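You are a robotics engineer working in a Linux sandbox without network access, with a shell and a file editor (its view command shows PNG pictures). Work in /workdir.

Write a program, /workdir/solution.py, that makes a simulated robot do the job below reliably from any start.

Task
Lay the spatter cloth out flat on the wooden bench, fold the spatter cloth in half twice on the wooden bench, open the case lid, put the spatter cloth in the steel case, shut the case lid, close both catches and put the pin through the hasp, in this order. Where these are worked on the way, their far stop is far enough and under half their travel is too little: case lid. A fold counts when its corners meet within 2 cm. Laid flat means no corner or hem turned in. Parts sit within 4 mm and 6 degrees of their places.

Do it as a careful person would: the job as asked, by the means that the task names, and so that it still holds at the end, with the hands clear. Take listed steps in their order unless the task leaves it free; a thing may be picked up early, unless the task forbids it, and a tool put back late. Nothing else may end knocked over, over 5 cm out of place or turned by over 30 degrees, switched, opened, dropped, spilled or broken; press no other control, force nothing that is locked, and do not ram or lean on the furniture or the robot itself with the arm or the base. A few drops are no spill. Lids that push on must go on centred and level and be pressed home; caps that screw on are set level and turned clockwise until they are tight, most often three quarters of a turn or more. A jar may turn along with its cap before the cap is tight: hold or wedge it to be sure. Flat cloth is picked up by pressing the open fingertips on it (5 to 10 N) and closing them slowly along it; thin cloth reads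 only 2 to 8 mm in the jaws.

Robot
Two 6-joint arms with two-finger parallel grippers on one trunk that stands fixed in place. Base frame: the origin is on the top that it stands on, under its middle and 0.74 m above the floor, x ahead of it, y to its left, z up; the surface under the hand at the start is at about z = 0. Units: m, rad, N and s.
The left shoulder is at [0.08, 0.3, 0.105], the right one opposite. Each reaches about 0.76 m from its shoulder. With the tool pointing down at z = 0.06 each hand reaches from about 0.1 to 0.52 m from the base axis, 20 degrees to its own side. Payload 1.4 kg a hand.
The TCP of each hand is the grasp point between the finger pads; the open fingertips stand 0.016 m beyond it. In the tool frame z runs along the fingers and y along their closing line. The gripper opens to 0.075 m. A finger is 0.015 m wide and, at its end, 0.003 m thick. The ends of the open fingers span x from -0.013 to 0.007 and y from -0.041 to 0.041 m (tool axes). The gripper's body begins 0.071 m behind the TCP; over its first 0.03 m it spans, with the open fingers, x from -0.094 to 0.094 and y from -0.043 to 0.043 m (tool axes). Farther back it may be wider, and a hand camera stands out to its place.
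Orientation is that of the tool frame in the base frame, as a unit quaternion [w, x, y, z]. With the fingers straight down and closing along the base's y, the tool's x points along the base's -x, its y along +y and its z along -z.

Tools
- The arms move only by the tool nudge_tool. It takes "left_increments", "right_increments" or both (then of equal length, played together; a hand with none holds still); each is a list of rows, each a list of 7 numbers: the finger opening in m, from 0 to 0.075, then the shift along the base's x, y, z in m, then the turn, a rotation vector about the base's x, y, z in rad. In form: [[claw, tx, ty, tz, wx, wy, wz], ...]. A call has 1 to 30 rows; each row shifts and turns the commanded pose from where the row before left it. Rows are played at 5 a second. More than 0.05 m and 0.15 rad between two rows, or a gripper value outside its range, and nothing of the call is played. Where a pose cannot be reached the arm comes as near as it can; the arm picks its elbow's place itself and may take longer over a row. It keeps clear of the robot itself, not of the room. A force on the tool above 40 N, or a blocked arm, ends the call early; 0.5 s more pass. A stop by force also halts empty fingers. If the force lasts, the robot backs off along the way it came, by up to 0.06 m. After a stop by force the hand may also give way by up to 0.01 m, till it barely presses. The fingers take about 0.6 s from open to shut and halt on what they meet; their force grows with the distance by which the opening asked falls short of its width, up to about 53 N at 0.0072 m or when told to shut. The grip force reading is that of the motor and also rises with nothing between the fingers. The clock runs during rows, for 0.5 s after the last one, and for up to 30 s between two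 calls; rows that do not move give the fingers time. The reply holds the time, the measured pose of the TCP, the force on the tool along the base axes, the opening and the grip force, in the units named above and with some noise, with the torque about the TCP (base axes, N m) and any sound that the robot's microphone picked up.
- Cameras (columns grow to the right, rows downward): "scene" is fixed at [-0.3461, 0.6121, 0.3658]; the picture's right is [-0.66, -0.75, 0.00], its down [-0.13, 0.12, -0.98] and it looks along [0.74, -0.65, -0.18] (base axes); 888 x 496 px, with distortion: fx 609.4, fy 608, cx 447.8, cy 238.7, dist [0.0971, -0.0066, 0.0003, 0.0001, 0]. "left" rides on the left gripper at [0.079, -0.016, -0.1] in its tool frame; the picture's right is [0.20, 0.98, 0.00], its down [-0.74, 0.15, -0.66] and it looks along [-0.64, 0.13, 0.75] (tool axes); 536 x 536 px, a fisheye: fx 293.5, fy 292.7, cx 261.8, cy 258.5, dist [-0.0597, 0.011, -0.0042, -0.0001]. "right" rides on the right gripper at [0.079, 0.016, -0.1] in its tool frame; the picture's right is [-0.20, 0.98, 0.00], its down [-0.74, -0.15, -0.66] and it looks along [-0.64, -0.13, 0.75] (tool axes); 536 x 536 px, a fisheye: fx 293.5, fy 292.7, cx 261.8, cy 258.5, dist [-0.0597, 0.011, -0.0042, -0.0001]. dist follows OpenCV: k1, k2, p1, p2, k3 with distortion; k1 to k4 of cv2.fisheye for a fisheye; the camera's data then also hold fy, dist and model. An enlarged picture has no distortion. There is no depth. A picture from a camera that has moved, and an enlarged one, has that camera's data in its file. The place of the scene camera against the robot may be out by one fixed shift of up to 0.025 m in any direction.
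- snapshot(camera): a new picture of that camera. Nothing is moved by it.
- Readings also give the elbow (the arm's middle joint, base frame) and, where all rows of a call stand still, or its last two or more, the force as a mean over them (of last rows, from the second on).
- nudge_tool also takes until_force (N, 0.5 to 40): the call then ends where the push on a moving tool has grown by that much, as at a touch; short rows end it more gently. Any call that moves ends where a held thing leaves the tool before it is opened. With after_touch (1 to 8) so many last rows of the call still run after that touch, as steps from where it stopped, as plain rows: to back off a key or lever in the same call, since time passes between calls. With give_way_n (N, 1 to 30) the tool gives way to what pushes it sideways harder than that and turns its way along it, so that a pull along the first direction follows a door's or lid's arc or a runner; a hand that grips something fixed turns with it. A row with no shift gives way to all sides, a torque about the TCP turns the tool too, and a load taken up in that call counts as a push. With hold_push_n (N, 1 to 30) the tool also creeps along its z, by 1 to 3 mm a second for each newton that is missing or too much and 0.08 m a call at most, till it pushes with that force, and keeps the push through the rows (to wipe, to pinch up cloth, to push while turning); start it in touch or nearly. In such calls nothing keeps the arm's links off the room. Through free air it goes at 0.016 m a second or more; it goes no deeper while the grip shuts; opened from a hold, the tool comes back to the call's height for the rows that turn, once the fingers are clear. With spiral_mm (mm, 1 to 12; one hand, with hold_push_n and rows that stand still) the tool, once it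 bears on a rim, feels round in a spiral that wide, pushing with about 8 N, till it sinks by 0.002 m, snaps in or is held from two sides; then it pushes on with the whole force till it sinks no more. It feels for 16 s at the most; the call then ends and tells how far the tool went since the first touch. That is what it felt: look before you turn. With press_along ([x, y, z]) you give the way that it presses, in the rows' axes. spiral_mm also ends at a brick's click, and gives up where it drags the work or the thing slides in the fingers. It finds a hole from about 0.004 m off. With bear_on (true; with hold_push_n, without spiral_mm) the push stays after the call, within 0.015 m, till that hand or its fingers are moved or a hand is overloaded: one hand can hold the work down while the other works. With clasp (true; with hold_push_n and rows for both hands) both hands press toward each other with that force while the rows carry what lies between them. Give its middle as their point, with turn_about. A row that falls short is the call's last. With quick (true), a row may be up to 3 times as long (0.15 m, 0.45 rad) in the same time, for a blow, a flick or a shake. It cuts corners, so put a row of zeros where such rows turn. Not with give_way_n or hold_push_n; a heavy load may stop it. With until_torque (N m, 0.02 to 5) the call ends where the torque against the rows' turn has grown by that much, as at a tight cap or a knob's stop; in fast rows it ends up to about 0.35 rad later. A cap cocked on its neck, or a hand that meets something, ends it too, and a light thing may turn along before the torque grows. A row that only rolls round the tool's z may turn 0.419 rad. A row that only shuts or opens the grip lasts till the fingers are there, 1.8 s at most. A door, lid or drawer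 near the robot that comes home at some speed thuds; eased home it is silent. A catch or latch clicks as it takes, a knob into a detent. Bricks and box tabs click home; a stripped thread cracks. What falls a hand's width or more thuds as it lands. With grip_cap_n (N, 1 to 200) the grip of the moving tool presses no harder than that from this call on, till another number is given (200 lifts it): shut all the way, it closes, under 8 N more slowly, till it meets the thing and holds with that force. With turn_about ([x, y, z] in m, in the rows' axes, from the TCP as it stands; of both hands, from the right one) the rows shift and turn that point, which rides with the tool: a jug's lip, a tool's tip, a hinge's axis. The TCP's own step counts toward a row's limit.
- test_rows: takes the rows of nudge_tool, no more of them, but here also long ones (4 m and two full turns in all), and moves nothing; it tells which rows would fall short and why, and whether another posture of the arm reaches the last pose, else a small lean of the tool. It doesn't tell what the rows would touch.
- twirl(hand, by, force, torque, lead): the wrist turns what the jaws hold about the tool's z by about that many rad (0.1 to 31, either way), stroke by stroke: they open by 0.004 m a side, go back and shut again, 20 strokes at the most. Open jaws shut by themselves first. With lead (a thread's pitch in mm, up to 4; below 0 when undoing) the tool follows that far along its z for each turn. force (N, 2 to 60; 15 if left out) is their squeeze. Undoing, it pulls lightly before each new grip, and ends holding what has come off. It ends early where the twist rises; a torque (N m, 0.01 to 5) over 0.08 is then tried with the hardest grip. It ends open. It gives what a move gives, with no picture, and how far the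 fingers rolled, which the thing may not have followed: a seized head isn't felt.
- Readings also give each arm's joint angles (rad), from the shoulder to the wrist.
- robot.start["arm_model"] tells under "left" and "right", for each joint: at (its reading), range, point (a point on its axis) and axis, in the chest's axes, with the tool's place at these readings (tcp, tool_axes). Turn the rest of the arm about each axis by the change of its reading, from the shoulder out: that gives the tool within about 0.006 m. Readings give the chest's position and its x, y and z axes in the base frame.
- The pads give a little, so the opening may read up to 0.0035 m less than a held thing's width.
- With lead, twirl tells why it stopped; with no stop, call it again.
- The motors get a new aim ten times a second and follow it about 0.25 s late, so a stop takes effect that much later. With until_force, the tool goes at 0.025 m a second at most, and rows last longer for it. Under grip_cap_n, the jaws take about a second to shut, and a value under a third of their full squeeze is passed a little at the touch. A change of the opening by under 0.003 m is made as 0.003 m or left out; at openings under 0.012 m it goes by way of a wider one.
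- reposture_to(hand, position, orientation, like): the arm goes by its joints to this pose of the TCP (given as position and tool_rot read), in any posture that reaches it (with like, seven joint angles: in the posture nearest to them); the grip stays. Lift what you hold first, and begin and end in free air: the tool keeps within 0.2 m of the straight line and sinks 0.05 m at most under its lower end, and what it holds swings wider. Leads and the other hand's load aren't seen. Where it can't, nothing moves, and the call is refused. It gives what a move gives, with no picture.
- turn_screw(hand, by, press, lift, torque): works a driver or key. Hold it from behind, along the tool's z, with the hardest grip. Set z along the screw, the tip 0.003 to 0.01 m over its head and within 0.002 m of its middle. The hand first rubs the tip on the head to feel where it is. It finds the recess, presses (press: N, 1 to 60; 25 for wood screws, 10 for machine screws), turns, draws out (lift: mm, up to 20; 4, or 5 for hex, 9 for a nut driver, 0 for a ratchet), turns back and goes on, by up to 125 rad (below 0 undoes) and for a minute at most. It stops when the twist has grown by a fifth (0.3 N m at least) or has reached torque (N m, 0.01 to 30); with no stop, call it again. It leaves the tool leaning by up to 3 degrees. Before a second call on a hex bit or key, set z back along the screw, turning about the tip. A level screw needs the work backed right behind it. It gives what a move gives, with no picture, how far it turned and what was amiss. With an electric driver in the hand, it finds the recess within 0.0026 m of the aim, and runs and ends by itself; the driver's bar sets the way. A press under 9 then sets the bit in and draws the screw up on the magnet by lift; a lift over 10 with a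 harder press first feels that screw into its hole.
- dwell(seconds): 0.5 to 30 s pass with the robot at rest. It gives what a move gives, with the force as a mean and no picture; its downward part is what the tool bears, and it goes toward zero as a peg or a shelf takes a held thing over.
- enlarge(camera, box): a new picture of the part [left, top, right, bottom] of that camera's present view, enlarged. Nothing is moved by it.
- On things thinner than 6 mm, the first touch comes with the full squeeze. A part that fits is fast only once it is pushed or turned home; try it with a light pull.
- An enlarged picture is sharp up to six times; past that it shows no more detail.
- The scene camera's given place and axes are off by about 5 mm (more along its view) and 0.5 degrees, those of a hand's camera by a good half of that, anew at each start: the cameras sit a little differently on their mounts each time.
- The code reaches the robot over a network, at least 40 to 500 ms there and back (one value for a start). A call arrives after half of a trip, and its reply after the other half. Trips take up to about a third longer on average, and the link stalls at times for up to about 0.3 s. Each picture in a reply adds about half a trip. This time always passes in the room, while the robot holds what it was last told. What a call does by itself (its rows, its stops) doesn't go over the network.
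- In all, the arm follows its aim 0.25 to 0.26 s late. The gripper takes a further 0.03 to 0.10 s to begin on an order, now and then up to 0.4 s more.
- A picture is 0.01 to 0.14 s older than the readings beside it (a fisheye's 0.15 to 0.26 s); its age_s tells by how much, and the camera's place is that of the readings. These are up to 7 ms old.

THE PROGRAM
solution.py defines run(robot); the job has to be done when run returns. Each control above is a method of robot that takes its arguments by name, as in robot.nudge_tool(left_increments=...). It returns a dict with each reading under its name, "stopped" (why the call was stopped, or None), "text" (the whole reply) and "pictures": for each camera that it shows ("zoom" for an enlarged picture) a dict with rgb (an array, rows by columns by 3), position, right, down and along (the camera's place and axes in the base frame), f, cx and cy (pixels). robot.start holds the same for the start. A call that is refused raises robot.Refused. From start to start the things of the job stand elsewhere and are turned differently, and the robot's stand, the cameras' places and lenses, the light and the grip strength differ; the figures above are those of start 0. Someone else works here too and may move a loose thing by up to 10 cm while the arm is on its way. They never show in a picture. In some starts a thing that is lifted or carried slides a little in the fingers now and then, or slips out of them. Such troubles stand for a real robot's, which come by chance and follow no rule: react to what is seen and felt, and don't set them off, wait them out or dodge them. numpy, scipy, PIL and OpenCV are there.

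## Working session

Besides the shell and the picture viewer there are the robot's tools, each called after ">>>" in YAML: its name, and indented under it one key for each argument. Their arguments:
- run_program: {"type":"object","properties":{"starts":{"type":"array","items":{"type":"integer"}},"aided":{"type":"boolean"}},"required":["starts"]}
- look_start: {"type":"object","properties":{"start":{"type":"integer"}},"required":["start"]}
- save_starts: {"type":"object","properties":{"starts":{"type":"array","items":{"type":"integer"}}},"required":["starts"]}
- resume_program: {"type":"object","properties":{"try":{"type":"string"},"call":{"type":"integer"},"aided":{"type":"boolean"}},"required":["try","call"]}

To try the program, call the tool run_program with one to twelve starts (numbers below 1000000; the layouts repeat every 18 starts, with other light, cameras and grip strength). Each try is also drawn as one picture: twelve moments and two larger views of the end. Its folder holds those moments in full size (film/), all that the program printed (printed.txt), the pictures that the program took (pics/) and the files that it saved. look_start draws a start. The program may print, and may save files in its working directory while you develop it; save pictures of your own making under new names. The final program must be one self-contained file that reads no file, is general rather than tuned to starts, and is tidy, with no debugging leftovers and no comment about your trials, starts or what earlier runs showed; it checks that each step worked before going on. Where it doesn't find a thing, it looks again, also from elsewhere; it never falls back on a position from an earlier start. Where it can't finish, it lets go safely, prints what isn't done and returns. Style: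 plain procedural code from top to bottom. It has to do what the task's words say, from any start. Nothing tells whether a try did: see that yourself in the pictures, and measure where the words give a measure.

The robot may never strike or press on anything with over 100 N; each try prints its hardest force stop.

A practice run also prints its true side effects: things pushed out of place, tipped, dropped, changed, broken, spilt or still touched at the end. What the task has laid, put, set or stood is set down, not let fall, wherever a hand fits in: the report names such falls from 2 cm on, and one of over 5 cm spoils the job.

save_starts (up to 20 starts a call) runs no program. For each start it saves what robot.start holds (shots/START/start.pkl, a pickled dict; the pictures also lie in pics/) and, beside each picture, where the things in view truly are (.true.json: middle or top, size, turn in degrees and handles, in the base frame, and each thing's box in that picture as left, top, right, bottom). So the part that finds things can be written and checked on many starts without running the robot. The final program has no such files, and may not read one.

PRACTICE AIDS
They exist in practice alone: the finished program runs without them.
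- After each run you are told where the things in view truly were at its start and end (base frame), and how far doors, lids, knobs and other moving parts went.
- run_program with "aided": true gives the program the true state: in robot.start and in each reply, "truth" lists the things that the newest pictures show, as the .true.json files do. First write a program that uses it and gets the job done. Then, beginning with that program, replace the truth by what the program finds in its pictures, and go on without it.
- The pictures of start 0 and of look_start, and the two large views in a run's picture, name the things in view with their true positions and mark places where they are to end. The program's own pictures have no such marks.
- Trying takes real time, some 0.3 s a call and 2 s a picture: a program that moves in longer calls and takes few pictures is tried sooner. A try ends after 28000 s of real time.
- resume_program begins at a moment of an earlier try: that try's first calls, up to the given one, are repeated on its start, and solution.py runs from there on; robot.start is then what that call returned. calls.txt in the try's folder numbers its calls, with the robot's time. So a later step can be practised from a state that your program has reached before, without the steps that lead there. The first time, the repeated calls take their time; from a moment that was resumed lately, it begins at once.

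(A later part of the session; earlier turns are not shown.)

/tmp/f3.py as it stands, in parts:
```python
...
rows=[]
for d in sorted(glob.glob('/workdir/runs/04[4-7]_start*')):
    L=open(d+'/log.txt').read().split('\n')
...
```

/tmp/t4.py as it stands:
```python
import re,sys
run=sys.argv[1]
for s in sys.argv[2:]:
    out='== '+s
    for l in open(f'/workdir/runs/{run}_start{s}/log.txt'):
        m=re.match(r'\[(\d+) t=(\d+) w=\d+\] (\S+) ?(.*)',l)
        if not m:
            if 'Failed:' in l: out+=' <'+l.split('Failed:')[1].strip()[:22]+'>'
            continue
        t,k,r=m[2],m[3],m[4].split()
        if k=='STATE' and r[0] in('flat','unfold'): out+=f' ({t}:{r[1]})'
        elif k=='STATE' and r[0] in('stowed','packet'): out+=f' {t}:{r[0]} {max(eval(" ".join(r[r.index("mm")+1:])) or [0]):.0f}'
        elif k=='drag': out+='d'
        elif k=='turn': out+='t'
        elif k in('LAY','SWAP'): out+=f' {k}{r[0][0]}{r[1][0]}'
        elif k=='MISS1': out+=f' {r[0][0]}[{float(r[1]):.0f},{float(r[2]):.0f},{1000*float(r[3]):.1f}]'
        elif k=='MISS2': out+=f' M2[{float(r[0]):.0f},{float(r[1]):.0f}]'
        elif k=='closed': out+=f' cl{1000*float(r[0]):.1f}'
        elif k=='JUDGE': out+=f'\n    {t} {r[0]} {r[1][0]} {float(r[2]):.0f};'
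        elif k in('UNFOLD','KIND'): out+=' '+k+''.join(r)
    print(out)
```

```bash
cd /workdir; python3 /tmp/t4.py 050 198 201 204 206 210 214 199 202 205 207 211 215; cat src/dev.py; sed -i 's/04\[4-7\]_start/050_start/' /tmp/f3.py; python3 /tmp/f3.py
```

```text
== 198 (25:0.3)td LAYTT (194:0.99) l[0,264,2.5] r[-4,266,2.3] l[-1,180,2.5] r[5,194,2.3]
== 201 (27:0.29)tddd LAYTF (320:0.99) l[-7,268,2.6] r[-6,253,2.2] l[0,179,2.6] r[3,190,2.2]
== 204 (19:0.29)td LAYTT (185:0.99) l[0,265,2.7] r[-10,256,2.3] l[-0,177,2.7] r[4,193,2.3]
== 206 (25:0.3)tdd LAYTT (271:0.98) l[-4,267,2.0] r[-8,261,2.5] l[-4,206,2.0] r[2,197,2.5]
== 210 (25:0.31)td <a place is out of reac> (117:0.36)d LAYTT (262:0.99) l[-1,257,2.6] r[-3,250,2.5] l[-2,199,2.6] r[2,190,2.5]
== 214 (25:0.28)td LAYTT (200:0.94)dd LAYTT (396:0.96)dd
== 199 (27:0.29)td LAYTT (226:0.98) l[-3,264,2.6] r[-10,255,2.3] l[-3,206,2.6] r[-11,196,2.2]
== 202 (20:0.29)ttdddddd
== 205 (20:0.28)ttd LAYTT (209:0.97) l[-4,259,2.2] r[-6,260,2.2] l[-2,205,2.2] r[-2,201,2.2]
== 207 (72:0.27)tdd LAYTT (378:0.69)dd
== 211 (73:0.24)tdd LAYTF (319:0.97) l[16,250,2.5] r[-4,266,2.3] <the ridge was not pinc> (387:0.93)d LAYTT
== 215 (23:0.27)td LAYTT (189:0.99) l[32,308,0.0] r[-4,259,2.2] <the ridge was not pinc> (269:0.97) l[0,267,2.2] r[-5,259,2.2] l[1,195,2.2] r[3,200,2.2]


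import pickle, time, traceback, collections
LOG = []; TXT = []; D = SimpleNamespace(calls=0, t0=time.time(), truth={}, start=None, case0=None)
def fmt(x):
    if isinstance(x, (np.ndarray, list, tuple)):
        try: return str(np.round(np.array(x, float), 4).tolist()).replace(' ', '')
        except Exception: return str(x)
    return f'{x:.4g}' if isinstance(x, (float, np.floating)) else str(x)
def note(*a):
    TXT.append(f'[{D.calls} t={S.reply["clock"]:.0f} w={time.time()-D.t0:.0f}] ' + ' '.join(map(fmt, a)))
def keep_view(view):
    v = dict(view); v['png'] = cv2.imencode('.jpg', v.pop('rgb'), [cv2.IMWRITE_JPEG_QUALITY, 97, cv2.IMWRITE_JPEG_SAMPLING_FACTOR, cv2.IMWRITE_JPEG_SAMPLING_FACTOR_444])[1]; v['call'] = D.calls; v['truth'] = dict(D.truth); v['case'] = S.case
    v['where'] = [f.name for f in traceback.extract_stack()[-7:-2] if f.name[0] != '<']; v['errors'] = S.errors[view['hand']] if view.get('hand') in SIDE else None
    LOG.append(v)
    t = D.truth['spatter cloth']
    note('  view', len(LOG) - 1, view.get('hand'), '/'.join(v['where'][-3:]), in_bench(true_corners()).round(3), t['lies_open'], t['top_z'])
BLANK = dict(now=-1, centre=[0, 0, 0], yaw=0, own_corners=np.zeros((4, 3)), lies_open=-1, top_z=-1)
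def take_truth(r):
    for t in (r.get('truth') or [])[::-1]:
        if t['name'] == 'steel case':
            k = [k for k in t if k.startswith('top') and np.size(t[k]) == 3]
            if not k: continue
            t = dict(t, centre=t[k[0]])
        D.truth[t['name']] = {**BLANK, **t}
    if D.case0 is None and D.truth['steel case'] is not BLANK: D.case0 = np.array(D.truth['steel case']['centre']) * [1, 1, 0]
class Proxy:
    def __init__(self, robot):
        self.r = robot; self.start = robot.start; self.Refused = robot.Refused
        D.truth = {k: BLANK for k in ('spatter cloth', 'steel case', 'case lid', 'locking pin')}; take_truth(robot.start)
    def __getattr__(self, name):
        def call(**kw):
            if S.reply['clock'] > LIMIT and not getattr(D, 'over', 0): D.over = 1; raise RuntimeError('time')
            r = getattr(self.r, name)(**kw); D.calls += 1; take_truth(r)
            if 'left_position' in r:
                S.reply = r
                where = '/'.join(f.name for f in traceback.extract_stack()[-6:-1] if f.name not in ('play', 'follow', 'run', 'main', '<module>'))
                extra = [l for l in r['text'].split('\n') if l and not l.startswith(('left', 'right', 'chest', 'clock'))]
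                for h in SIDE:
                    if h + '_increments' in kw or kw.get('hand') == h or name == 'dwell':
                        note('   ', where, h[0], len(kw.get(h + '_increments', [])), 'tip', in_bench(tip_pose(h)[0]), 'F', r[h + '_force'], 'M', r[h + '_moment'], 'w', r[h + '_grip_width'], r[h + '_grip_force'], r['stopped'] or '', *extra)
            return r
        return call
def dump():
    pickle.dump(dict(views=LOG, state={k: v for k, v in vars(S).items() if k not in ('robot', 'reply', 'random')}, start=D.start, case0=D.case0), open('log.pkl', 'wb'))
    open('log.txt', 'w').write('\n'.join(TXT) + '\n')
def scene(tag=''):
    v = dict(S.robot.snapshot(camera='scene')['pictures']['scene']); keep_view(v)
main, LIMIT = run, 1250
def run(robot):
    robot = Proxy(robot)
    try: main(robot)
    except Exception:
        TXT.append(traceback.format_exc()); print(traceback.format_exc()[-200:])
    finally: dump()
def in_truth(p):
    return at_bench(*(np.array(p, float) - (0 if D.case0 is None else D.case0)).T)
def true_corners():
    return in_truth(D.truth['spatter cloth']['own_corners'])
def state(tag):
    T=D.truth['spatter cloth']; c=in_bench(true_corners())
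    note('STATE',tag,T['lies_open'],T['top_z'],c.round(3),'pairs mm',[round(1000*size(c[i]-c[j])) for i,j in ((0,1),(3,2),(0,3),(1,2),(0,2),(1,3))]); LOG[-1]['tag']=str(tag)
def truth_of(p):
    d=size((true_corners()-p)[:,:2]); return f'c{d.argmin()}:{1000*d.min():.0f}'
def dev_resume(robot, keep_case=False):
    import zlib, base64
    S.reply=robot.start
    robot.start=dict(robot.start,pictures={h:robot.snapshot(camera=h)['pictures'][h] for h in SIDE}); begin(robot)
    saved=pickle.loads(zlib.decompress(base64.b64decode(SAVED)))
    D.start=min(saved,key=lambda s:min(size(np.array(saved[s]['q'])-joints(h)).min() for h in SIDE))
    vars(S).update(saved[D.start]['state']); D.case0=saved[D.start]['case0']; S.lid_open=False
    if not keep_case: S.case=S.bench
    S.grip={h:(width(h) if width(h)>.01 else 0) for h in SIDE}; note('resumed',D.start,time.time()%10000)
def dev_start(robot):
    import zlib, base64
    begin(robot); saved=pickle.loads(zlib.decompress(base64.b64decode(SAVED)))
    far=lambda s:size(np.array(saved[s]['scene'])-robot.start['pictures']['scene']['position'])
    D.start=min(saved,key=far)
    if far(D.start)>1e-4: D.start=-1; find_case()
    else:
        st=saved[D.start]['state']; S.errors=st['errors']; S.case=S.bench=st['bench']; D.case0=saved[D.start]['case0']
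        for hand in SIDE: shift([hand], [-0.08, 0, 0.02]); park(hand)
    note('start',D.start); S.near={hand:near_edge(hand) for hand in SIDE}; clear_lane()
def true_box():
    c=true_corners()*[1,1,0]; return c[np.argsort((heading(c-c.mean(0))-S.bench[2]-np.pi/2)%(2*np.pi))]
050_start210  NR=c3 NL=c0 diag [429 418] z [1 1 1 1] top 10 hang R [-13 13 3] L [-20 -1 -8] end R [-7 9 -1] L [-4 2 -2] | [0.06,-0.05,-1.0] [1.0,0.01,0.06] w0.0024 
050_start199  NR=c3 NL=c0 diag [426 420] z [10 1 1 1] top 16 hang R [ 6 10 -9] L [-18 6 -5] end R [2 9 0] L [-1 2 -1] | [-0.15,0.39,-0.91] [-0.96,0.15,0.22] w0.0023 
050_start206  NR=c3 NL=c0 diag [419 421] z [2 6 1 1] top 20 hang R [-9 3 2] L [ 0 -4 -5] end R [-6 2 -2] L [-1 -3 -2] | [-0.33,0.31,-0.89] [-0.94,-0.2,0.28] w0.0025 
050_start215  NR=c3 NL=c0 diag [424 421] z [1 1 1 1] top 15 hang R [-1 4 2] L [-20 -4 -5] end R [-5 3 -1] L [-6 0 -1] | [-0.29,0.41,-0.86] [-0.96,-0.08,0.28] w0.0022 
050_start205  NR=c3 NL=c0 diag [419 422] z [18 1 7 1] top 18 hang R [-15 8 -3] L [-26 3 -5] end R [ 0 4 -3] L [-3 2 -2] | [0.03,-0.02,-1.0] [1.0,0.01,0.03] w0.0024 
050_start204  NR=c3 NL=c0 diag [426 423] z [1 1 1 1] top 10 hang R [-8 9 4] L [-20 -1 -6] end R [-6 6 -2] L [-4 -2 -2] | [-0.03,0.18,-0.98] [-1.0,-0.0,0.03] w0.0027 
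050_start198  NR=c3 NL=c0 diag [426 423] z [1 6 1 1] top 14 hang R [-22 3 -1] L [-22 -7 -9] end R [ 0 6 -1] L [-3 -2 -2] | [-0.08,0.27,-0.96] [-1.0,0.03,0.09] w0.0022 
050_start201  NR=c3 NL=c0 diag [423 423] z [14 1 1 1] top 14 hang R [-13 13 -1] L [-29 -3 -5] end R [-7 7 -1] L [-4 -1 -2] | [0.03,-0.02,-1.0] [1.0,-0.01,0.03] w0.0026 
```

```bash
cd /workdir; cat src/c_move.py
```

```text
# ---------------------------------------------------------------- keeping clear

# The case's frame has x along the hinge and y from the catches to the hinge. The bench's frame is the case's as it
# is first found. In it, these bound the free bench:
LEAFLET_X, TRAY_X, TRAY_Y, FIXTURE_Y, WALL_X, WALL_Y = 0.12, -0.025, -0.507, 0.2, 0.3, -0.71
PILE = 0.09  # what lies loose on the bench is no higher


def from_frame(frame, x, y, z):
    return np.stack(np.broadcast_arrays(x, y, z), -1) @ turn(2, frame[2]).T + [frame[0], frame[1], 0]


def to_frame(frame, points):
    return (np.asarray(points, float) - [frame[0], frame[1], 0]) @ turn(2, frame[2])


def at_case(x, y, z=0.0):
    return from_frame(S.case, x, y, z)


def at_bench(x, y, z=0.0):
    return from_frame(S.bench, x, y, z)


def in_bench(points):
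    return to_frame(S.bench, points)


def body(hand, q, grip, errors=None):
    """Centres and radii of spheres that cover the arm. The fingers come first and the upper arm last."""
    errors = S.errors[hand] if errors is None else errors
    half = grip / 2
    finger = ((0.002, 0.002, 0.012, 0.004), (-0.002, 0.003, 0, 0.008), (-0.008, 0.004, -0.015, 0.012),
              (-0.012, 0.007, -0.035, 0.016), (-0.006, 0.012, -0.058, 0.015), (-0.04, 0.008, -0.052, 0.02),
              (-0.08, 0.012, -0.06, 0.014))
    gripper = [[x, side * (half + y), z, r] for x, y, z, r in finger for side in (1, -1)]
    gripper += [[x, y, -0.083, 0.017] for x in (-0.078, -0.044, -0.012) for y in (-0.03, 0.03)]
    gripper += [[-0.07, 0, -0.105, 0.03], [-0.044, 0, -0.115, 0.034], [-0.044, 0, -0.15, 0.034],
                [0.03, -0.008 * SIDE[hand], -0.11, 0.01], [0.085, -0.016 * SIDE[hand], -0.104, 0.02]]
    parts = ([[0, 0, z, 0.038] for z in (0, 0.07, 0.14, 0.2)],
             [[0, 0, 0, 0.05]] + [[-0.06, 0, z, 0.035] for z in (0.05, 0.11, 0.17)],
             [[-0.07, 0, 0, 0.044], [-0.03, 0, -0.04, 0.035], [0, 0, -0.074, 0.045]], gripper)
    centres = [origin[..., None, :] + np.array(part)[:, :3] @ np.swapaxes(R, -1, -2)
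               for (origin, R), part in zip(links(hand, q + errors[:6]), parts)]
    radii = np.concatenate([np.array(part)[:, 3] for part in parts[::-1]])
    return np.concatenate(centres[::-1], -2) + errors[6:9], radii


def box_distance(points, low, high):
    gap = np.maximum(np.array(low) - points, points - np.array(high))
    return size(np.maximum(gap, 0)) + np.minimum(gap.max(-1), 0)


def own_clearance(hand, q, grip, other):
    """How far the arm keeps from the robot itself, beyond the room that the robot insists on."""
    centres, radii = body(hand, q, grip, np.zeros(9))
    own = size(centres[..., :-4, None, :] - centres[..., None, -4:-1, :]).min(-1) - radii[-1] - 0.012
    own[..., -4:] = 1
    centres, radii = centres[..., :-4, :], radii[:-4]
    gaps = [own, size(centres[..., :2]) - np.where(centres[..., 2] < 0.12, 0.062, 0.04)]
    gaps += [box_distance(centres, [0.025, y - 0.1, -1], [0.095, y + 0.1, 0.07]) - 0.017 for y in (-0.3, 0.3)]
    if other is not False:
        other = joints(OTHER[hand]) if other is True else other
        theirs, their_radii = body(OTHER[hand], other, S.grip[OTHER[hand]], np.zeros(9))
        squares = (centres ** 2).sum(-1)[..., None] + (theirs ** 2).sum(-1)[..., None, :]
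        apart = np.sqrt(abs(squares - 2 * centres @ np.swapaxes(theirs, -1, -2)))
        gaps.append((apart - their_radii).min(-1) - 0.015)
    return (np.min(gaps, 0) - radii).min(-1)


def case_boxes():
    """The ring, the catches, and the shut case with its handle or the walls and lid of the open one."""
    boxes = [([-0.14, -0.087], [-0.106, -0.063, 0.056]), ([-0.088, -0.14], [0.088, -0.106, 0.06])]
    boxes += [([x - 0.018, -0.168], [x + 0.018, -0.106, 0.042]) for x in (-0.07, 0.07)]
    if not S.lid_open:
        return boxes + [([-0.112, -0.115], [0.112, 0.12, 0.056]), ([-0.052, -0.072], [0.052, -0.058, 0.088])]
    boxes += [([x - 0.003, -0.115], [x + 0.003, 0.115, 0.05]) for x in (-0.109, 0.109)]
    boxes += [([-0.112, y], [0.112, 0.19, z]) for y, z in ((0.106, 0.09), (0.115, 0.16), (0.13, 0.29))]
    return boxes + [([-0.112, -0.115], [0.112, -0.106, 0.05])]


def clearance(hand, q, grip=OPEN, floor=0.0, case=True, other=True):
    """The arm's least distance from the room. The bench counts as `floor` high, and not for the fingers at 0."""
    centres, radii = body(hand, q, grip)
    local, radii = in_bench(centres[..., :-4, :]), radii[:-4]
    bench = local[..., 2] - floor
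    if floor == 0:
        bench[..., :8] = 1
    boxes = [([-1, -2], [TRAY_X, TRAY_Y, 0.012]), ([-1, -2], [TRAY_X, TRAY_Y - 0.02, 0.045]), ([-1, FIXTURE_Y], [1, 2, 0.075])]
    gaps = [bench, 0.866 * (LEAFLET_X - local[..., 0]) + 0.5 * local[..., 2], WALL_X - local[..., 0], local[..., 1] - WALL_Y]
    gaps += [box_distance(local, [*low, -1], high) for low, high in boxes]
    if case:
        local = to_frame(S.case, centres[..., :-4, :])
        gaps += [box_distance(local, [*low, -1], high) for low, high in case_boxes()]
    return np.nan_to_num(np.minimum((np.min(gaps, 0) - radii).min(-1), own_clearance(hand, q, grip, other)), nan=-1.0)


# ---------------------------------------------------------------- moving

def joints(hand):
    return read_joints(S.reply, hand)


def tip_pose(hand):
    p, R = true_tool(hand, joints(hand), S.errors[hand])
    return p + R @ TIP, R


def joints_at(hand, tip, R):
    return readings_for(hand, tip - R @ TIP, R)


def width(hand):
    return S.reply[hand + "_grip_width"]


def angle_between(A, B):
    return np.arccos(np.clip(((A * B).sum((-1, -2)) - 1) / 2, -1, 1))


def hand_axes(yaw, lean=0.0):
    """Fingers down and closing across the heading `yaw`, their tips leaning forward along it."""
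    return turn(2, yaw) @ turn(1, -np.asarray(lean)) @ DOWN


def play(rows, **options):
    """Send rows to the hands. Returns why they were stopped, if they were."""
    for first in range(0, max(map(len, rows.values())), 30):
        part = {hand: np.array(r[first:first + 30], float) for hand, r in rows.items()}
        S.reply = S.robot.nudge_tool(**{hand + "_increments": r.tolist() for hand, r in part.items()}, **options)
        S.grip.update({hand: r[-1, 0] for hand, r in part.items()})
        if S.reply["stopped"]:
            return S.reply["stopped"]
    return None


def follow(paths, step=0.035, grip=None, **options):
    """Run the hands together along finely spaced paths of joint readings, at most `step` a row."""
    poses = {hand: forward(hand, path) for hand, path in paths.items()}
    if any(np.isnan(p).any() for p, _ in poses.values()):
        raise Failed("a place is out of reach")
    effort = np.max([np.maximum(size(np.diff(p, axis=0)) / step, angle_between(R[1:], R[:-1]) / 0.135)
                     for p, R in poses.values()], 0)
    effort = np.r_[0, np.cumsum(effort + 1e-6)]
    marks = np.linspace(0, effort[-1], int(effort[-1]) + 2)
    rows = {}
    for hand, path in paths.items():
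        p, R = forward(hand, np.stack([np.interp(marks, effort, joint) for joint in np.transpose(path)], -1))
        turns = Rotation.from_matrix(R[1:] @ R[:-1].transpose(0, 2, 1)).as_rotvec()
        rows[hand] = np.c_[np.full(len(turns), S.grip[hand] if grip is None else grip), np.diff(p, axis=0), turns]
    return play(rows, **options)


def through(waypoints, pieces=12):
    """A finely spaced path through joint waypoints."""
    return np.concatenate([np.linspace(a, b, pieces, axis=-2) for a, b in zip(waypoints, waypoints[1:])], -2)


def line(hand, tip, R=None):
    """The joint path on which the fingertips go straight to a place."""
    start, R0 = tip_pose(hand)
    share = np.linspace(0, 1, 25)[:, None]
    turning = np.zeros(3) if R is None else Rotation.from_matrix(R @ R0.T).as_rotvec()
    return joints_at(hand, start + share * (tip - start), spin(share * turning) @ R0)


def go(hand, tip, R=None, **options):
    return follow({hand: line(hand, tip, R)}, **options)


def shift(hands, by, step=0.03, **options):
    """Move the hands by a vector without turning them."""
    count = int(size(np.array(by, float)) / step) + 1
    return play({hand: [[S.grip[hand], *np.divide(by, count), 0, 0, 0]] * count for hand in hands}, **options)


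def settle(aims, within=0.0012):
    """Take out what the soft joints leave between the fingertips and their aims."""
    for gain in (1, 0.8, 0.6, 0.5):
        misses = {hand: aim - tip_pose(hand)[0] for hand, aim in aims.items()}
        rows = {hand: [[S.grip[hand], *miss * min(gain, 0.03 / size(miss)), 0, 0, 0]]
                for hand, miss in misses.items() if size(miss) > within}
        if not rows or play(rows):
            return


def fingers(hands, openings, **options):
    return play({hand: [[opening, 0, 0, 0, 0, 0, 0] for opening in openings] for hand in hands}, **options)


def travel(hand, goal, grip=None, floor=PILE):
    """Take the arm through free air to the joint readings `goal`, round what is in the way."""
    spread = np.linspace(0, 0.7, 240)[:, None] * [1, 1, 1, 1, 0.5, 0.3]
    for _ in range(3):
        start = joints(hand)
        vias = np.clip((start + goal) / 2 + spread * S.random.normal(size=spread.shape), JOINT_LOW + 0.06, JOINT_HIGH - 0.06)
        paths = through([start + 0 * vias, vias, goal + 0 * vias], 9)
        tight = np.maximum(0.03 - clearance(hand, paths, floor=floor), 0) + 0.3 * np.maximum(0.05 - joint_room(paths), 0)
        legs = np.stack([size(vias - start), size(vias - goal)], -1)
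        via = vias[np.argmin(legs.sum(1) + ((1000 * tight ** 2 + 10 * tight) * np.maximum(legs, 1).repeat(9, 1)).sum(1))]
        if follow({hand: through([start, via, goal], 20)}, step=0.045, grip=grip):
            raise Failed(f"the {hand} arm met something on its way")
        if size(forward(hand, joints(hand))[0] - forward(hand, goal)[0]) < 0.03:
            return
        note("SHORT", hand, joints(hand), goal, own_clearance(hand, joints(hand), width(hand), True))  # dev
    raise Failed(f"the {hand} arm was kept from its place")


def park(hand):
    """Fold the arm back over its own base, turned aside as far as it must be to keep off the open lid."""
    q = np.array([[post * SIDE[hand], -0.5, 1.95, 1.2, 0, 0] for post in (0.1, 0.4, 0.7, 1.0, 1.3)])
    travel(hand, q[np.argmax(np.minimum(clearance(hand, q, other=False), 0.03))], grip=OPEN)


# ---------------------------------------------------------------- looking

def arms_in_sight(hand, q):
    """The spheres that can hide something from this hand's camera: its own arm above the wrist, and the other arm."""
    (own, own_radii), (theirs, their_radii) = body(hand, q, OPEN), body(OTHER[hand], joints(OTHER[hand]), OPEN)
    fixed = np.r_[theirs, [arm_base(h) - 0.05 * UP for h in SIDE]]
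    fixed = np.broadcast_to(fixed, own.shape[:-2] + fixed.shape)
    return np.concatenate([own[..., -8:, :], fixed], -2), np.r_[own_radii[-8:], their_radii, 0.05, 0.05] + 0.008


def white_balance(picture):
    """The colour gains that make the gripper's body, at the foot of its camera's picture, a neutral grey."""
    grey = picture["rgb"][455:530, 225:305].mean((0, 1))
    return grey[1] / grey


def look(hand, box=None):
    """A picture from a hand's camera, in true colours and with the camera's true place."""
    if box is None:
        view = S.robot.snapshot(camera=hand)["pictures"][hand]
    else:
        view = S.robot.enlarge(camera=hand, box=[int(b) for b in box])["pictures"]["zoom"]
    view = dict(view, hand=hand, q=joints(hand), grip=width(hand), arms=arms_in_sight(hand, joints(hand)))
    view["eye"], view["axes"] = true_camera(hand, view["q"], S.errors[hand])
    view["rgb"] = np.clip(view["rgb"] * S.balance[hand] + 0.5, 0, 255).astype(np.uint8)
    keep_view(view)  # dev
    return view


def look_from(hand, q):
    """A picture from these joint readings, or from as near to them as the arm gets."""
    with contextlib.suppress(Failed):
        travel(hand, q, grip=OPEN)
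    return look(hand)


def viewpoints(hand, target, near, far, count=6000, slants=(0, 1)):
    """Reachable joint readings from which the camera sees the target above the fingers."""
    slant, bearing, roll, distance = S.random.uniform([slants[0], 0, 0, near], [slants[1], 7, 7, far], (count, 4)).T
    camera = turn(2, bearing) @ turn(1, np.pi - slant) @ turn(2, roll)
    eye = target - camera[..., 2] * distance[:, None]
    eye0, axes0 = true_camera(hand, joints(hand), S.errors[hand])
    p0, R0 = true_tool(hand, joints(hand), S.errors[hand])
    R = camera @ turn(0, -0.48) @ axes0.T @ R0
    q = readings_for(hand, eye + R @ (R0.T @ (p0 - eye0)), R)
    good = joint_room(q) > 0.1
    good[good] = clearance(hand, q[good], floor=PILE) > 0.025
    if good.any():
        return q[good]
    if target[0] > 0.3:
        raise Failed("there is no view of a place")
    return viewpoints(hand, target + [0.05, 0, 0], near, far, count, slants)


def behind_arms(eye, directions, centres, radii):
    centres = centres - eye[..., None, :]
    grazing = np.sqrt(np.maximum((centres ** 2).sum(-1) - radii ** 2, 0))
    return (directions @ np.swapaxes(centres, -1, -2) > grazing[..., None, :]).any(-1)


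def shows(hand, q, spots):
    """Which spots the camera has in clear sight at joint readings q, and the way from it to each."""
    eye, axes = true_camera(hand, q, S.errors[hand])
    lens = S.robot.start["pictures"][hand]
    ways = spots - eye[..., None, :]
    u, v = np.moveaxis(to_pixels(lens, ways @ axes) - [lens["cx"], lens["cy"]], -1, 0)
    clear = (np.hypot(u, v) < 245) & (v < 0.6 * np.maximum(0, abs(u) - 100) - 55)
    return clear & ~behind_arms(eye, unit(ways), *arms_in_sight(hand, q)), ways


def look_over(hand, spots, views=(), distance=0.35, from_side=False):
    """Take the picture that adds most to what the views so far show of these spots."""
    spots = np.reshape(spots, (-1, 3))
    q = viewpoints(hand, spots.mean(0), 0.6 * distance, 1.5 * distance, 8000, (1.2, 1.7) if from_side else (0, 1))
    clear, ways = shows(hand, q, spots)
    worth = clear * abs(from_side - unit(ways)[..., 2] ** 2) * np.minimum(distance / size(ways), 1)
    for view in views:
        seen, old_ways = shows(view["hand"], view["q"], spots)
        worth *= np.where(seen, 0.4 * np.minimum(size(unit(ways) - unit(old_ways)) / 0.45, 1), 1)
    return look_from(hand, q[np.argmax(worth.sum(1) / (1 + 0.04 * size(q - joints(hand))))])


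def square(middle, side, count=5):
    """A level grid of spots about a point."""
    steps = np.linspace(-side / 2, side / 2, count)
    return middle + np.array([[x, y, 0] for x in steps for y in steps])


def rough_case(view):
    """The place (x, y, yaw) of the shut case, if this view shows most of it."""
    mask = case_mask(view)
    if mask is None:
        return None
    points = on_plane(view, outline(mask), CASE_TOP)[:, :2]
    middle, sides, angle = cv2.minAreaRect(points.astype(np.float32) * 1000)
    if min(sides) < 150 or max(sides) > 330:
        return None
    yaws = np.radians(angle) + np.arange(4) * np.pi / 2
    lid = np.stack(np.meshgrid(np.linspace(-0.05, 0.05, 20), np.linspace(-0.09, -0.04, 20), [0.075]), -1)[:, :, 0]
    dark = view["rgb"][..., 1] < 0.6 * np.median(view["rgb"][mask][:, 1])
    handle = [sample(view, dark, lid @ turn(2, yaw).T + np.r_[middle, 0] / 1000).mean() + np.cos(yaw) for yaw in yaws]
    return np.r_[np.array(middle) / 1000, (yaws[np.argmax(handle)] + np.pi) % (2 * np.pi) - np.pi]


def find_case():
    """Find the case, and from views all round it what the readings of each arm are out by."""
    rest = {hand: joints(hand) for hand in SIDE}
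    for hand in SIDE:
        shift([hand], [-0.08, 0, 0.02])
        park(hand)
    for hand, y in (("left", 0.1), ("right", -0.1), ("left", 0.3), ("right", -0.3)):
        case = rough_case(look_over(hand, square([0.35, y, 0], 0.3)))
        if case is not None:
            break
        park(hand)
    else:
        raise Failed("the case was not found")
    S.case, S.bench, views = case, case, []
    for _ in range(2):
        for hand in ("left", "right"):
            park(OTHER[hand])
            q = viewpoints(hand, at_case(0, 0, CASE_TOP), 0.2, 0.45, 12000)
            chosen = [q[0]]
            while len(chosen) < 10:
                chosen.append(q[np.argmax(size((q[:, None] - chosen) * [2, 1.5, 1.5, 1.5, 1, 0.7]).min(1))])
            while chosen:
                views.append(look_from(hand, chosen.pop(np.argmin(size(chosen - joints(hand))))))
        S.case, S.errors, left_over = fit_errors(views, S.case, rest)
        note("case", S.case, "left over", np.percentile(left_over, [50, 80, 100]) * 293, len(left_over))  # dev
        if np.percentile(left_over, 80) < 0.008:
            S.bench = S.case
            return
    raise Failed("the views of the case do not agree")


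def locate_case(hand):
    """Look where the case now stands. True if its outline is that of the shut case."""
    park(OTHER[hand])
    views, rim = [], at_case(*np.meshgrid(*[np.linspace(-CASE_HALF, CASE_HALF, 3)] * 2), CASE_TOP / 2)
    for count in range(1, 5):
        views.append(look_over(hand, rim, views, 0.3))
        lines = [(view["eye"], case_outline(view) @ view["axes"].T) for view in views]
        if count == 1 or sum(len(line) for _, line in lines) < 120:
            continue
        case = S.case
        for scale in (0.04, 0.01, 0.003):
            fit = least_squares(outline_misses, case, x_scale=[0.02, 0.02, 0.05], loss="cauchy", f_scale=scale, args=(lines,))
            case = fit.x
        note("locate", case - S.case, np.percentile(abs(fit.fun), [50, 70, 90]), len(fit.fun), D.truth["steel case"]["centre"], D.truth["steel case"]["yaw"])  # dev
        if np.percentile(abs(fit.fun), 70) < 0.008:
            S.case = case
            return True
    return False


def begin(robot):
    S.robot, S.reply = robot, robot.start
    S.grip = {hand: OPEN for hand in SIDE}
    S.errors = {hand: 0 * ERROR_SPREAD for hand in SIDE}
    S.balance = {hand: white_balance(robot.start["pictures"][hand]) for hand in SIDE}
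    S.random = np.random.default_rng(0)
    S.case = S.bench = np.array([0.32, 0.2, 0.0])  # till the case is found, the walls count as being near
    S.lid_open, S.held, S.touched, S.pin = False, {}, {}, None
```

```bash
cd /workdir; cat src/h_case.py; cat src/x25.py
```

```text
# ---------------------------------------------------------------- the lid and the catches

HINGE, HANDLE = np.array([0, 0.115, 0.05]), np.array([0, -0.065, 0.081])  # in the case's frame, when shut
LID_STOP = np.radians(102)
CATCH_PIVOT, CATCH_TAB = np.array([0, -0.118, 0.015]), np.array([0, -0.135, 0.0625])
CATCH_OPEN, CATCH_X = np.radians(50), (-0.07, 0.07)


def swung(points, pivot, angle):
    """Where points of the case lie in the room when turned by angles about an axis along the hinge."""
    return at_case(*np.moveaxis((turn(0, angle) @ (points - pivot)[..., None])[..., 0] + pivot, -1, 0))


def best_path(hand, options, grip, **room):
    """Of several (cost, fingertip places, tool axes), the one that leaves the arm the most room."""
    costs = []
    for cost, tips, R in options:
        q = joints_at(hand, np.r_[tips, tips - 0.045 * R[:, :, 2]], np.r_[R, R])
        costs.append(cost + np.nan_to_num(strain(hand, q, grip, **room) + 0.03 * (q[:, 4:] ** 2).sum(1), nan=1e6).max())
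    note("best_path", hand, min(costs), options[np.argmin(costs)][2][0][:, 2], options[np.argmin(costs)][2][0][:, 0])  # dev
    if min(costs) > 6:
        raise Failed("a place is out of reach")
    return options[np.argmin(costs)][1:]


def swing_lid(first, last):
    """Take the lid's handle with the left hand and swing it from one angle to another. True if the hand kept it."""
    angles, options = np.linspace(first, last, 30), []
    for x, lean, share in itertools.product((0, 0.02), np.arange(-0.4, 1.01, 0.1), (0.7, 0.6, 0.5)):
        R = turn(2, S.case[2]) @ turn(0, -share * angles) @ hand_axes(0, lean)
        options.append((5 * x + lean ** 2 + (0.7 - share) ** 2, swung(HANDLE + [x, 0, 0], HINGE, -angles) + 0.011 * R[:, :, 2], R))
    tips, R = best_path("left", options, 0.012, case=False)
    travel("left", joints_at("left", tips[0] - 0.045 * R[0, :, 2], R[0]), grip=0.032)
    look("left")  # dev
    go("left", tips[0] - 0.018 * R[0, :, 2], R[0], step=0.02)
    settle({"left": tips[0] - 0.018 * R[0, :, 2]}, 0.002)
    shift(["left"], 0.018 * R[0, :, 2], 0.01)
    settle({"left": tips[0]}, 0.003)
    fingers(["left"], [0] * 6, grip_cap_n=15)
    look("left")  # dev
    path = joints_at("left", tips, R)
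    kept = 0.004 < width("left") < 0.02 and not follow({"left": path[:26]}, 0.015) and not follow({"left": path[25:]}, 0.005)
    kept = kept and 0.004 < width("left") < 0.02
    note("lid", kept, tip_pose("left")[0] - tips[-1], D.truth["case lid"]["now"])  # dev
    scene()  # dev
    fingers(["left"], [0.02, 0.03, 0.03], grip_cap_n=200)
    shift(["left"], -0.045 * R[-1, :, 2], 0.02)
    return kept


def open_lid():
    for _ in range(3):
        if not locate_case("right"):
            break
        park("right")
        swing_lid(0, LID_STOP + 0.02)
        if lid_is_up():
            S.lid_open = True
            return
    raise Failed("the lid is not open")


def lid_is_up():
    """True if the green of the lid stands high behind the hinge."""
    S.lid_open, was_open = True, S.lid_open
    park("left")
    x, y = np.meshgrid(np.linspace(-0.08, 0.08, 5), np.linspace(-0.1, -0.03, 4))
    spots = swung(np.stack([x, y, 0 * x + 0.05], -1), HINGE, -LID_STOP)
    view = look_over("right", spots, distance=0.45, from_side=True)
    S.lid_open = was_open
    green = sample(view, greenness(view["rgb"]), spots)
    note("lid up?", np.mean(green > 0.1), D.truth["case lid"]["now"])  # dev
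    return np.mean(green > 0.1) > 0.6


def shut_lid():
    for _ in range(3):
        park("right")
        swing_lid(LID_STOP, -0.03)
        if not lid_is_up():
            S.lid_open = False
            if locate_case("right"):
                return
            break
    raise Failed("the lid is not shut")


def clicked():
    return "click" in S.reply["text"]


def push_catch(x):
    """Lift a catch's tab along its arc on the slanting side of the right hand's shut fingers. True if it clicks home."""
    angles, options, inward = np.linspace(CATCH_OPEN + 0.2, 0.1, 20), [], level(S.case[2] + np.pi / 2)
    tabs = swung(CATCH_TAB + [x, 0, 0], CATCH_PIVOT, angles)
    for slant, roll, bearing in itertools.product((0.7, 0.8, 0.9), np.arange(4) * np.pi / 2, (-0.2, 0, 0.2)):
        R = turn(2, heading(inward) + bearing) @ turn(1, -slant) @ turn(2, roll) @ DOWN
        face = unit(np.cross(R[:, 2], -level(S.case[2])))
        thick = np.interp(face @ R[:, 0], [-1, 0, 1], [0.016, 0.006, 0.008])
        options.append(((slant - 0.8) ** 2 + bearing ** 2, tabs + 0.011 * R[:, 2] - thick * face, np.array([R] * len(tabs))))
    tips, R = best_path("right", options, 0, case=False)
    tips[:, 2] = np.maximum(tips[:, 2], 0.009)
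    ready = tips[0] - 0.04 * inward + 0.015 * UP
    travel("right", joints_at("right", ready + 0.04 * UP, R[0]), grip=0, floor=0.02)
    go("right", ready, R[0], step=0.02)
    go("right", tips[0], R[0], step=0.015)
    settle({"right": tips[0]}, 0.002)
    stopped = follow({"right": joints_at("right", tips, R)}, 0.006)
    for _ in range(8):
        if clicked() or stopped or -(S.reply["right_force"] @ inward) > 15:
            break
        stopped = shift(["right"], 0.004 * inward)
    home = clicked()
    shift(["right"], -0.05 * R[0, :, 2] - 0.02 * inward)
    scene(); note("catch", home, [(k, t["now"]) for k, t in D.truth.items() if "catch" in k])  # dev
    return home or clicked()


def close_catches():
    for x in CATCH_X:
        if not (push_catch(x) or locate_case("right") and push_catch(x)):
            raise Failed("a catch did not click")


def spread4():
    c = true_corners(); return size(c[:, None] - c).max()
_is_folded, _unfold, _job = is_folded, unfold, main
def is_folded(mask, length):
    own = _is_folded(mask, length); c = true_corners(); d = np.sort(size(c[:, None] - c), 1)
    note('JUDGE', 'strip' if length > .2 else 'packet', own, 1000 * (d[:, 1].max() if length > .2 else spread4()))
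    return own
def unfold():
    note('UNFOLD'); _unfold()
def main(robot):
    global LIMIT
    LIMIT = 1130
    _job(robot); note('END')
```

```bash
cd /workdir; cat src/g_fold.py
```

```text
# ---------------------------------------------------------------- folding

# A fold is pinched up as a ridge along the middle line. Hung from it and drawn along, both halves come down as one.
GATHER = 0.047  # the opening from which a ridge is pinched up
TENT = 0.068  # at this height of the ridge the cloth is taut, and its ends still lie on the bench
PACKET = 0.135  # how far the twice folded cloth hangs below the fingertips
TWO_LAYERS, FOUR_LAYERS = 0.00195, 0.00285  # the jaws read more than this on so many layers


def drape(places, way, length, ends, lean):
    """Hang the held cloth over these places, and draw it along `way` as it sinks, so that all layers trail."""
    draw(places, way, [(0, length + 0.02)], 0.003, step=0.015)
    look("right"); state("hang")  # dev
    draw(places, way, [(0.02, length + 0.004), (0.05, length - 0.012), (0.085, length - 0.025)], 0.01, step=0.012)
    S.held.update({hand: spin(lean * np.cross(UP, way)) @ S.held[hand] for hand in places})
    draw(places, way, ends, 0.003, step=0.012)
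    look("right"); state("draped"); note("lean", *(tip_pose(h)[1][:, 2] for h in places))  # dev


def slip_off(hands, way):
    """Let go of a crease, and draw the fingers off it along `way` and up."""
    fingers(hands, [0.012, 0.022, 0.022, 0.022])
    carry({hand: [tip_pose(hand)[0] + ahead * way + z * UP for ahead, z in ((0.04, 0.03), (0.05, 0.08))] for hand in hands}, 0.012)


def close_lightly():
    """Shut the right hand slowly on what stands between its fingers. True if it then holds all four layers."""
    for _ in range(3):
        openings = [*np.arange(0, width("right") - 0.003, 0.004)[::-1], 0, 0]
        if not play({"right": [[opening, 0, 0, 0.0002 * (-1) ** k, 0, 0, 0] for k, opening in enumerate(openings)]}):
            break
    S.held["right"] = tip_pose("right")[1]
    look("right"); state("closed"); note("closed", width("right"))  # dev
    return FOUR_LAYERS < width("right") < 0.012


def hems_about(view, way, inward, offsets, at):
    """How far the cloth reaches on the bench behind and ahead of the fingertips that carry this view's camera."""
    tip, steps = tip_pose(view["hand"])[0], np.arange(0.03, 0.21, CELL)
    reaches = [reach_of(view, tip + at * inward, sign * way, steps, (offsets - at)[:, None] * inward) for sign in (-1, 1)]
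    note("hems", view["hand"], 1000 * np.array(reaches), "true", np.sort(1000 * (true_corners() - tip) @ way).round(), width(view["hand"]))  # dev
    LOG[-1].update(tag=f"hems{tip[2] > .03 and S.grip[view['hand']] == 0:d}", way=way)  # dev
    return reaches


def on_edge(view, edge, inward):
    """A point of the cloth's edge, set right by a close view of it."""
    lines = np.arange(-0.07, 0.071, 0.005)[:, None] * np.cross(UP, inward)
    off = reach_of(view, edge, -inward, np.arange(-0.03, 0.036, CELL), lines)
    note("on_edge", view["hand"], 1000 * off)  # dev
    if not abs(off) < 0.02:
        raise Failed("the cloth has been moved")
    return edge - 0.6 * off * inward


def on_middle(hand, edge, way, inward):
    """The middle of a full-length edge of the cloth, set right by a look from above it."""
    view = look(hand)
    behind, ahead = hems_about(view, way, inward, np.arange(0.01, 0.12, 0.005), 0.03)
    off = (tip_pose(hand)[0] - edge) @ way + (ahead - behind) / 2
    if not (abs(behind + ahead - CLOTH) < 0.03 and abs(off) < 0.02):
        raise Failed("the cloth has been moved")
    return on_edge(view, edge, inward) + 0.7 * off * way


def pinch_middle(mask):
    """Pinch up a ridge across the flat cloth, a hand at each end of it. Returns these ends, and the way across it."""
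    corners = outer_corners(mask)
    ends = {"left": corners[[0, 3]].mean(0), "right": corners[[1, 2]].mean(0)}
    way, (x, y, _) = into_cloth(ends), in_bench(ends["right"])
    inward = {hand: SIDE[hand] * np.cross(way, UP) for hand in SIDE}
    insets = {"left": 0.021, "right": max(0.022, (x < TRAY_X + 0.04) * (TRAY_Y + 0.02 - y))}
    points = {hand: ends[hand] + insets[hand] * inward[hand] for hand in SIDE}
    axes, cost = stances(points, dict.fromkeys(SIDE, heading(way)), GATHER, S.tilt, 1)
    note("ridge1", cost, *(x for h in SIDE for x in (axes[h][:, 0], axes[h][:, 2])), S.trim, S.tilt)  # dev
    if cost > 8:
        turn_cloth(middle_of(mask), lane_middle(), wrap(S.bench[2] - heading(way)))
        raise Failed("the cloth lay out of reach")
    for hand in ("right", "left"):
        insets[hand] += 0.007 * (axes[hand][:, 0] @ inward[hand] > 0)
        hover(hand, points[hand], axes[hand], GATHER)
    for hand in SIDE:
        points[hand] = on_middle(hand, ends[hand], way, inward[hand]) + insets[hand] * inward[hand] + S.trim[hand] * way
    pinch(points)
    return {hand: points[hand] - 0.0015 * inward[hand] + S.touched[hand] * UP for hand in SIDE}, way


def halves_match(way, least, most, thickness):
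    """True if the cloth reaches equally far behind and ahead of both hands, and in all from `least` to `most`.

    What is out goes into the next pinch: its place, or its tilt where one fingertip has only pushed the cloth along."""
    good = True
    for hand in SIDE:
        behind, ahead = hems_about(look(hand), way, SIDE[hand] * np.cross(way, UP), np.arange(0, 0.09, 0.005), -0.015)
        firm, out = width(hand) > thickness, np.nan_to_num(ahead - behind)
        good &= firm and abs(out + 0.001) < 0.012 and least < ahead + behind < most
        if firm:
            S.trim[hand] += np.clip(0.08 * out, -0.0015, 0.0015)
        else:
            S.tilt[hand] = np.clip(S.tilt[hand] - np.clip(2 * out, -0.035, 0.035), -0.08, 0.08)
        note("MISS1", hand, 1000 * (ahead - behind), 1000 * (ahead + behind), width(hand), good)  # dev
    return good


def fold_first(mask):
    """Fold the flat cloth into a strip that lies across the lane, its crease toward the robot."""
    ends, way = pinch_middle(mask)
    if not halves_match(way, CLOTH - 0.055, CLOTH - 0.027, TWO_LAYERS):
        undo_pinch(SIDE, GATHER + 0.012)
        raise Failed("the ridge was not pinched up well")
    draw(ends, way, [(0, TENT)], 0.003, step=0.012)
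    if not halves_match(way, 0.175, 0.225, TWO_LAYERS / 2):
        draw(ends, way, [(0.03, 0.055), (0.05, 0.02)], 0.01, step=0.012)
        let_go(SIDE, 0.04)
        raise Failed("the ridge was off the middle")
    length, span = (CLOTH - GATHER) / 2 + 0.006, size(between_hands())
    carry({hand: [tip_pose(hand)[0] * [1, 1, 0] + (length + 0.025) * UP] for hand in SIDE}, 0.015)
    turn_held(SIDE, S.bench[2] - heading(way))
    places = abreast(min(out_from_robot(0.445), 0.105), LANE, 0, span)
    drape(places, -away(), length, [(0.135, length - 0.07), (0.175, 0.03), (0.19, 0.016)], 0.6)
    slip_off(SIDE, -0.6 * away())


def pull_ridge(mask, tilt):
    """Pinch the strip at its crease, where both layers come, and pull till a ridge runs right across it.

    Returns the middle of the ridge, and the way across it."""
    box = bundle(mask)[0]
    way, across = unit(box[1] - box[0]), unit(box[3] - box[0])
    crease = edge_of(mask, -across)
    R, cost = stance("right", crease + 0.011 * across, heading(way), 0.068, tilt)
    note("ridge2", cost, R[:, 2], crease)  # dev
    hover("right", crease + 0.011 * across, R, 0.068)
    point = on_middle("right", crease, way, across) + 0.011 * across
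    if not (pinch({"right": point}) and width("right") > FOUR_LAYERS):
        undo_pinch(["right"], OPEN)
        raise Failed("not both layers were pinched up")
    state("gathered")  # dev
    for pull, height in ((0.06, 0.017), (0.07, 0.028)):
        draw({"right": point}, -across, [(pull, height)], step=0.005)
        reach = sum(hems_about(look("right"), way, across, np.arange(0, 0.14, 0.005), 0.135))
        state(f"pull{1000 * pull:.0f}")  # dev
        if not reach > 0.264:
            break
    return point + (0.07 - pull) * across, way


def ends_about(way):
    """How far the strip reaches behind and ahead of the right hand, which holds its middle."""
    return hems_about(look("right"), way, np.cross(UP, way), np.arange(-0.06, 0.061, 0.005), 0.06)


def raise_ridge(point, way):
    """Let go of the ridge, take it anew at its middle and raise it. True if it is held deep and evenly."""
    for _ in range(3):
        fingers(["right"], [0.012, 0.03])
        shift(["right"], 0.035 * UP)
        go("right", point + 0.05 * UP, stance("right", point + 0.01 * UP, heading(way), 0.046)[0], grip=0.046)
        look("right"); state("over")  # dev
        go("right", point + 0.015 * UP)
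        settle({"right": point + 0.0095 * UP})
        if close_lightly():
            if not sum(ends_about(way)) > 0.25:
                break
            draw({"right": point}, way, [(0, 0.04)], 0.003, step=0.012)
    held = width("right") > FOUR_LAYERS
    draw({"right": point}, way, [(0, TENT)], 0.003, step=0.012)
    behind, ahead = ends_about(way)
    state("tent"); note("MISS2", 1000 * (ahead - behind), 1000 * (ahead + behind))  # dev
    return held and holds("right") and abs(ahead - behind - 0.0045) < 0.0085 and 0.12 < ahead + behind < 0.183


def lay_packet(way):
    """Lift the cloth by its held middle, and lay it down on the bench with the new crease to the right."""
    right = np.cross(away(), UP)
    turn_held(["right"], heading(right) - heading(way))
    carry({"right": [tip_pose("right")[0] * [1, 1, 0] + (PACKET + 0.025) * UP]}, 0.012)
    path = [(0.11, PACKET - 0.03), (0.145, PACKET - 0.045), (0.175, PACKET - 0.075), (0.19, 0.035), (0.2, 0.016), (0.215, 0.012)]
    drape({"right": at_bench(out_from_robot(0.3), -0.18)}, right, PACKET, path, 0.6)
    slip_off(["right"], 0.6 * right)


def straighten(mask):
    """Draw the ends of the rumpled strip apart."""
    x, outward = in_bench(middle_of(mask))[0], {hand: SIDE[hand] * np.cross(UP, away()) for hand in SIDE}
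    drag({hand: (edge_of(mask, out) - 0.025 * out, at_bench(x, LANE) + 0.135 * out) for hand, out in outward.items()})


def is_folded(mask, length):
    """True if an outline is that of the cloth folded evenly to half its breadth and to this length."""
    sides = bundle(mask)[1]
    note("folded?", sides, fill_of(mask))  # dev
    return fill_of(mask) > 0.89 and abs(sides[0] - length - 0.007) < 0.016 and abs(sides[1] - CLOTH / 2 - 0.006) < 0.015


def fold_second():
    """Fold the strip into a packet, anew while its ridge comes up unevenly. True if an even packet then lies there."""
    tilts, drags = [0, 0.025, -0.02, 0.045, 0, 0.025], 0
    while True:
        mask = survey(lane_middle())[1]
        state("fold1")  # dev
        if tilts and is_folded(mask, CLOTH):
            with another_try():
                point, way = pull_ridge(mask, tilts.pop(0))
                if raise_ridge(point, way):
                    lay_packet(way)
                    mask = survey(lane_middle())[1]
                    state("fold2")  # dev
                    return is_folded(mask, CLOTH / 2)
                draw({"right": point}, way, [(0, 0.022)], 0.01, step=0.012)
                let_go(["right"], 0.03)
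        elif tilts and drags < 4 and bundle(mask)[1][0] < CLOTH - 0.005:
            straighten(mask)
            drags += 1
        else:
            return False


def open_strip(mask, inset):
    """Lift the strip by the far corners of its top layer, so that it falls open, and lay it down."""
    ends = dict(zip(SIDE, outer_corners(mask)[[3, 2]]))
    way = into_cloth(ends)
    points = {hand: end - (0.014 + inset) * way + inset * SIDE[hand] * np.cross(way, UP) for hand, end in ends.items()}
    axes, cost = stances(points, dict.fromkeys(SIDE, heading(way)), 0.042, S.tilt, 1)
    note("open_strip", cost)  # dev
    if cost > 8:
        raise Failed("the cloth lay out of reach")
    for hand in ("right", "left"):
        hover(hand, points[hand], axes[hand], 0.042)
    if not pinch(points) or max(map(width, SIDE)) > FOUR_LAYERS:
        undo_pinch(SIDE, 0.05)
        raise Failed("the top layer was not held alone")
    turn_held(SIDE, S.bench[2] - heading(way))
    swap_hems()


def shake_out(mask, opening):
    """Lift the cloth by the far left corner of its top layer, so that it falls open, and lay it along the lane."""
    corner = outer_corners(mask)[3]
    point = corner + (opening / 2 + 0.025) * unit(middle_of(mask) - corner)
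    hover("right", point, stance("right", point, S.bench[2], opening)[0], opening)
    if not pinch({"right": point}, 9):
        raise Failed("the pinch missed")
    start, end = at_bench(out_from_robot(0.39), LANE + 0.1), at_bench(out_from_robot(0.27), LANE - 0.12)
    carry({"right": [point + 0.15 * UP, start + 0.4 * UP]})
    scene()  # dev
    draw({"right": start}, end - start, [(0, 0.37), (0.25, 0.28), (0.6, 0.14), (1, RELEASE)], 0.01)
    let_go(["right"])


def unfold():
    """Undo folds that have gone wrong."""
    mask = survey(lane_middle())[1]
    ways = [(open_strip, inset) for inset in (0.022, 0.034, 0.046) if bundle(mask)[1][0] > 0.22]
    for undo, measure in ways + [(shake_out, opening) for opening in (0.045, 0.06, 0.07)]:
        with another_try():
            return undo(mask, measure)
        mask = survey(lane_middle())[1]
        state("unfold")  # dev


def fold_twice():
    """Lay the cloth flat and fold it twice, anew from where it is not as it should be."""
    S.trim = {"left": 0.0, "right": -0.0025}  # the right fingertips creep ahead as they press
    S.tilt = dict.fromkeys(SIDE, 0.0)
    while True:
        mask = lay_flat()
        with another_try():
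            fold_first(mask)
            if fold_second():
                return
            unfold()


# ---------------------------------------------------------------- putting the cloth in the case

def take_packet(mask, bite):
    """Take the packet by its crease, one finger of the right hand below it. Returns the way from there into it."""
    box = bundle(mask)[0]
    inward = unit(box[0] - box[1])
    crease, grip = edge_of(mask, -inward), bite * inward + 0.0115 * UP
    tilts = {tilt: stance("right", crease + grip, heading(inward), 0.032, tilt) for tilt in (0.75, 0.65, 0.55, 0.45)}
    tilt = min(tilts, key=lambda tilt: tilts[tilt][1] - 3 * tilt)
    R, cost = tilts[tilt]
    note("take_packet", cost, tilt, R[:, 2], bite)  # dev
    if cost > 8:
        raise Failed("the cloth lay out of reach")
    back = -0.035 * R[:, 2]
    hover("right", crease + grip + back - 0.02 * UP, R, 0.032)
    go("right", crease + grip + back, step=0.02)
    point = on_edge(look("right"), crease, inward) + grip
    state("near")  # dev
    settle({"right": point + back}, 0.002)
    go("right", point + 0.003 * UP, step=0.01)
    settle({"right": point}, 0.0015)
    look("right"); state("round")  # dev
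    if not close_lightly():
        slip_off(["right"], -0.6 * inward)
        raise Failed("not all layers were held")
    S.held["right"] = spin(tilt * np.cross(UP, inward)) @ R
    return inward


def lay_in_case(inward):
    """Carry the packet, held by its crease, over the open case and lay it on the floor from the hinge on."""
    way, places = level(S.case[2] - np.pi / 2), {"right": at_case(0, 0.092, 0.004)}
    turn_held(["right"], heading(way) - heading(-inward))
    carry({"right": [tip_pose("right")[0] * [1, 1, 0] + (PACKET + 0.09) * UP]}, step=0.012)
    draw(places, way, [(0.15, PACKET + 0.09), (0.06, PACKET + 0.08), (0.04, PACKET + 0.025)], 0.01, step=0.015)
    scene()  # dev
    drape(places, way, PACKET, [(0.125, PACKET - 0.075), (0.15, 0.032), (0.16, 0.016)], 0.35)
    slip_off(["right"], 0.3 * way)


def lies_in_case():
    """True if views from above show cloth on the case's floor and none on or over its walls."""
    x, y = np.meshgrid(*[np.arange(-0.14, 0.14, 0.002)] * 2)
    ring, points, views = np.maximum(abs(x), abs(y)), at_case(x, y, 0.05), []
    while len(views) < 2 or len(views) < 5 and np.any(seen, 0)[ring < 0.1].mean() < 0.85:
        views.append(look_over("right", square(at_case(0, 0, 0.004), 0.2), views, 0.3))
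        seen = [sample(view, unhidden(view), points) > 0.99 for view in views]
    bare = np.any([clear & (sample(view, orangeness(view), points) < 0.5) for view, clear in zip(views, seen)], 0)
    inside, over = ((np.any(seen, 0) & ~bare)[where].sum() * 0.002 ** 2 for where in (ring < 0.1, ring > 0.107))
    state("stowed"); note("in case", inside, over, np.any(seen, 0)[ring < 0.1].mean())  # dev
    return inside > 0.008 and over < 0.0001


def stow():
    for bite in (0.011, 0.016, 0.021, 0.016, 0.026):
        mask = survey(lane_middle())[1]
        state("packet")  # dev
        with another_try():
            lay_in_case(take_packet(mask, bite))
            if lies_in_case():
                return
    raise Failed("the cloth is not in the case")
```

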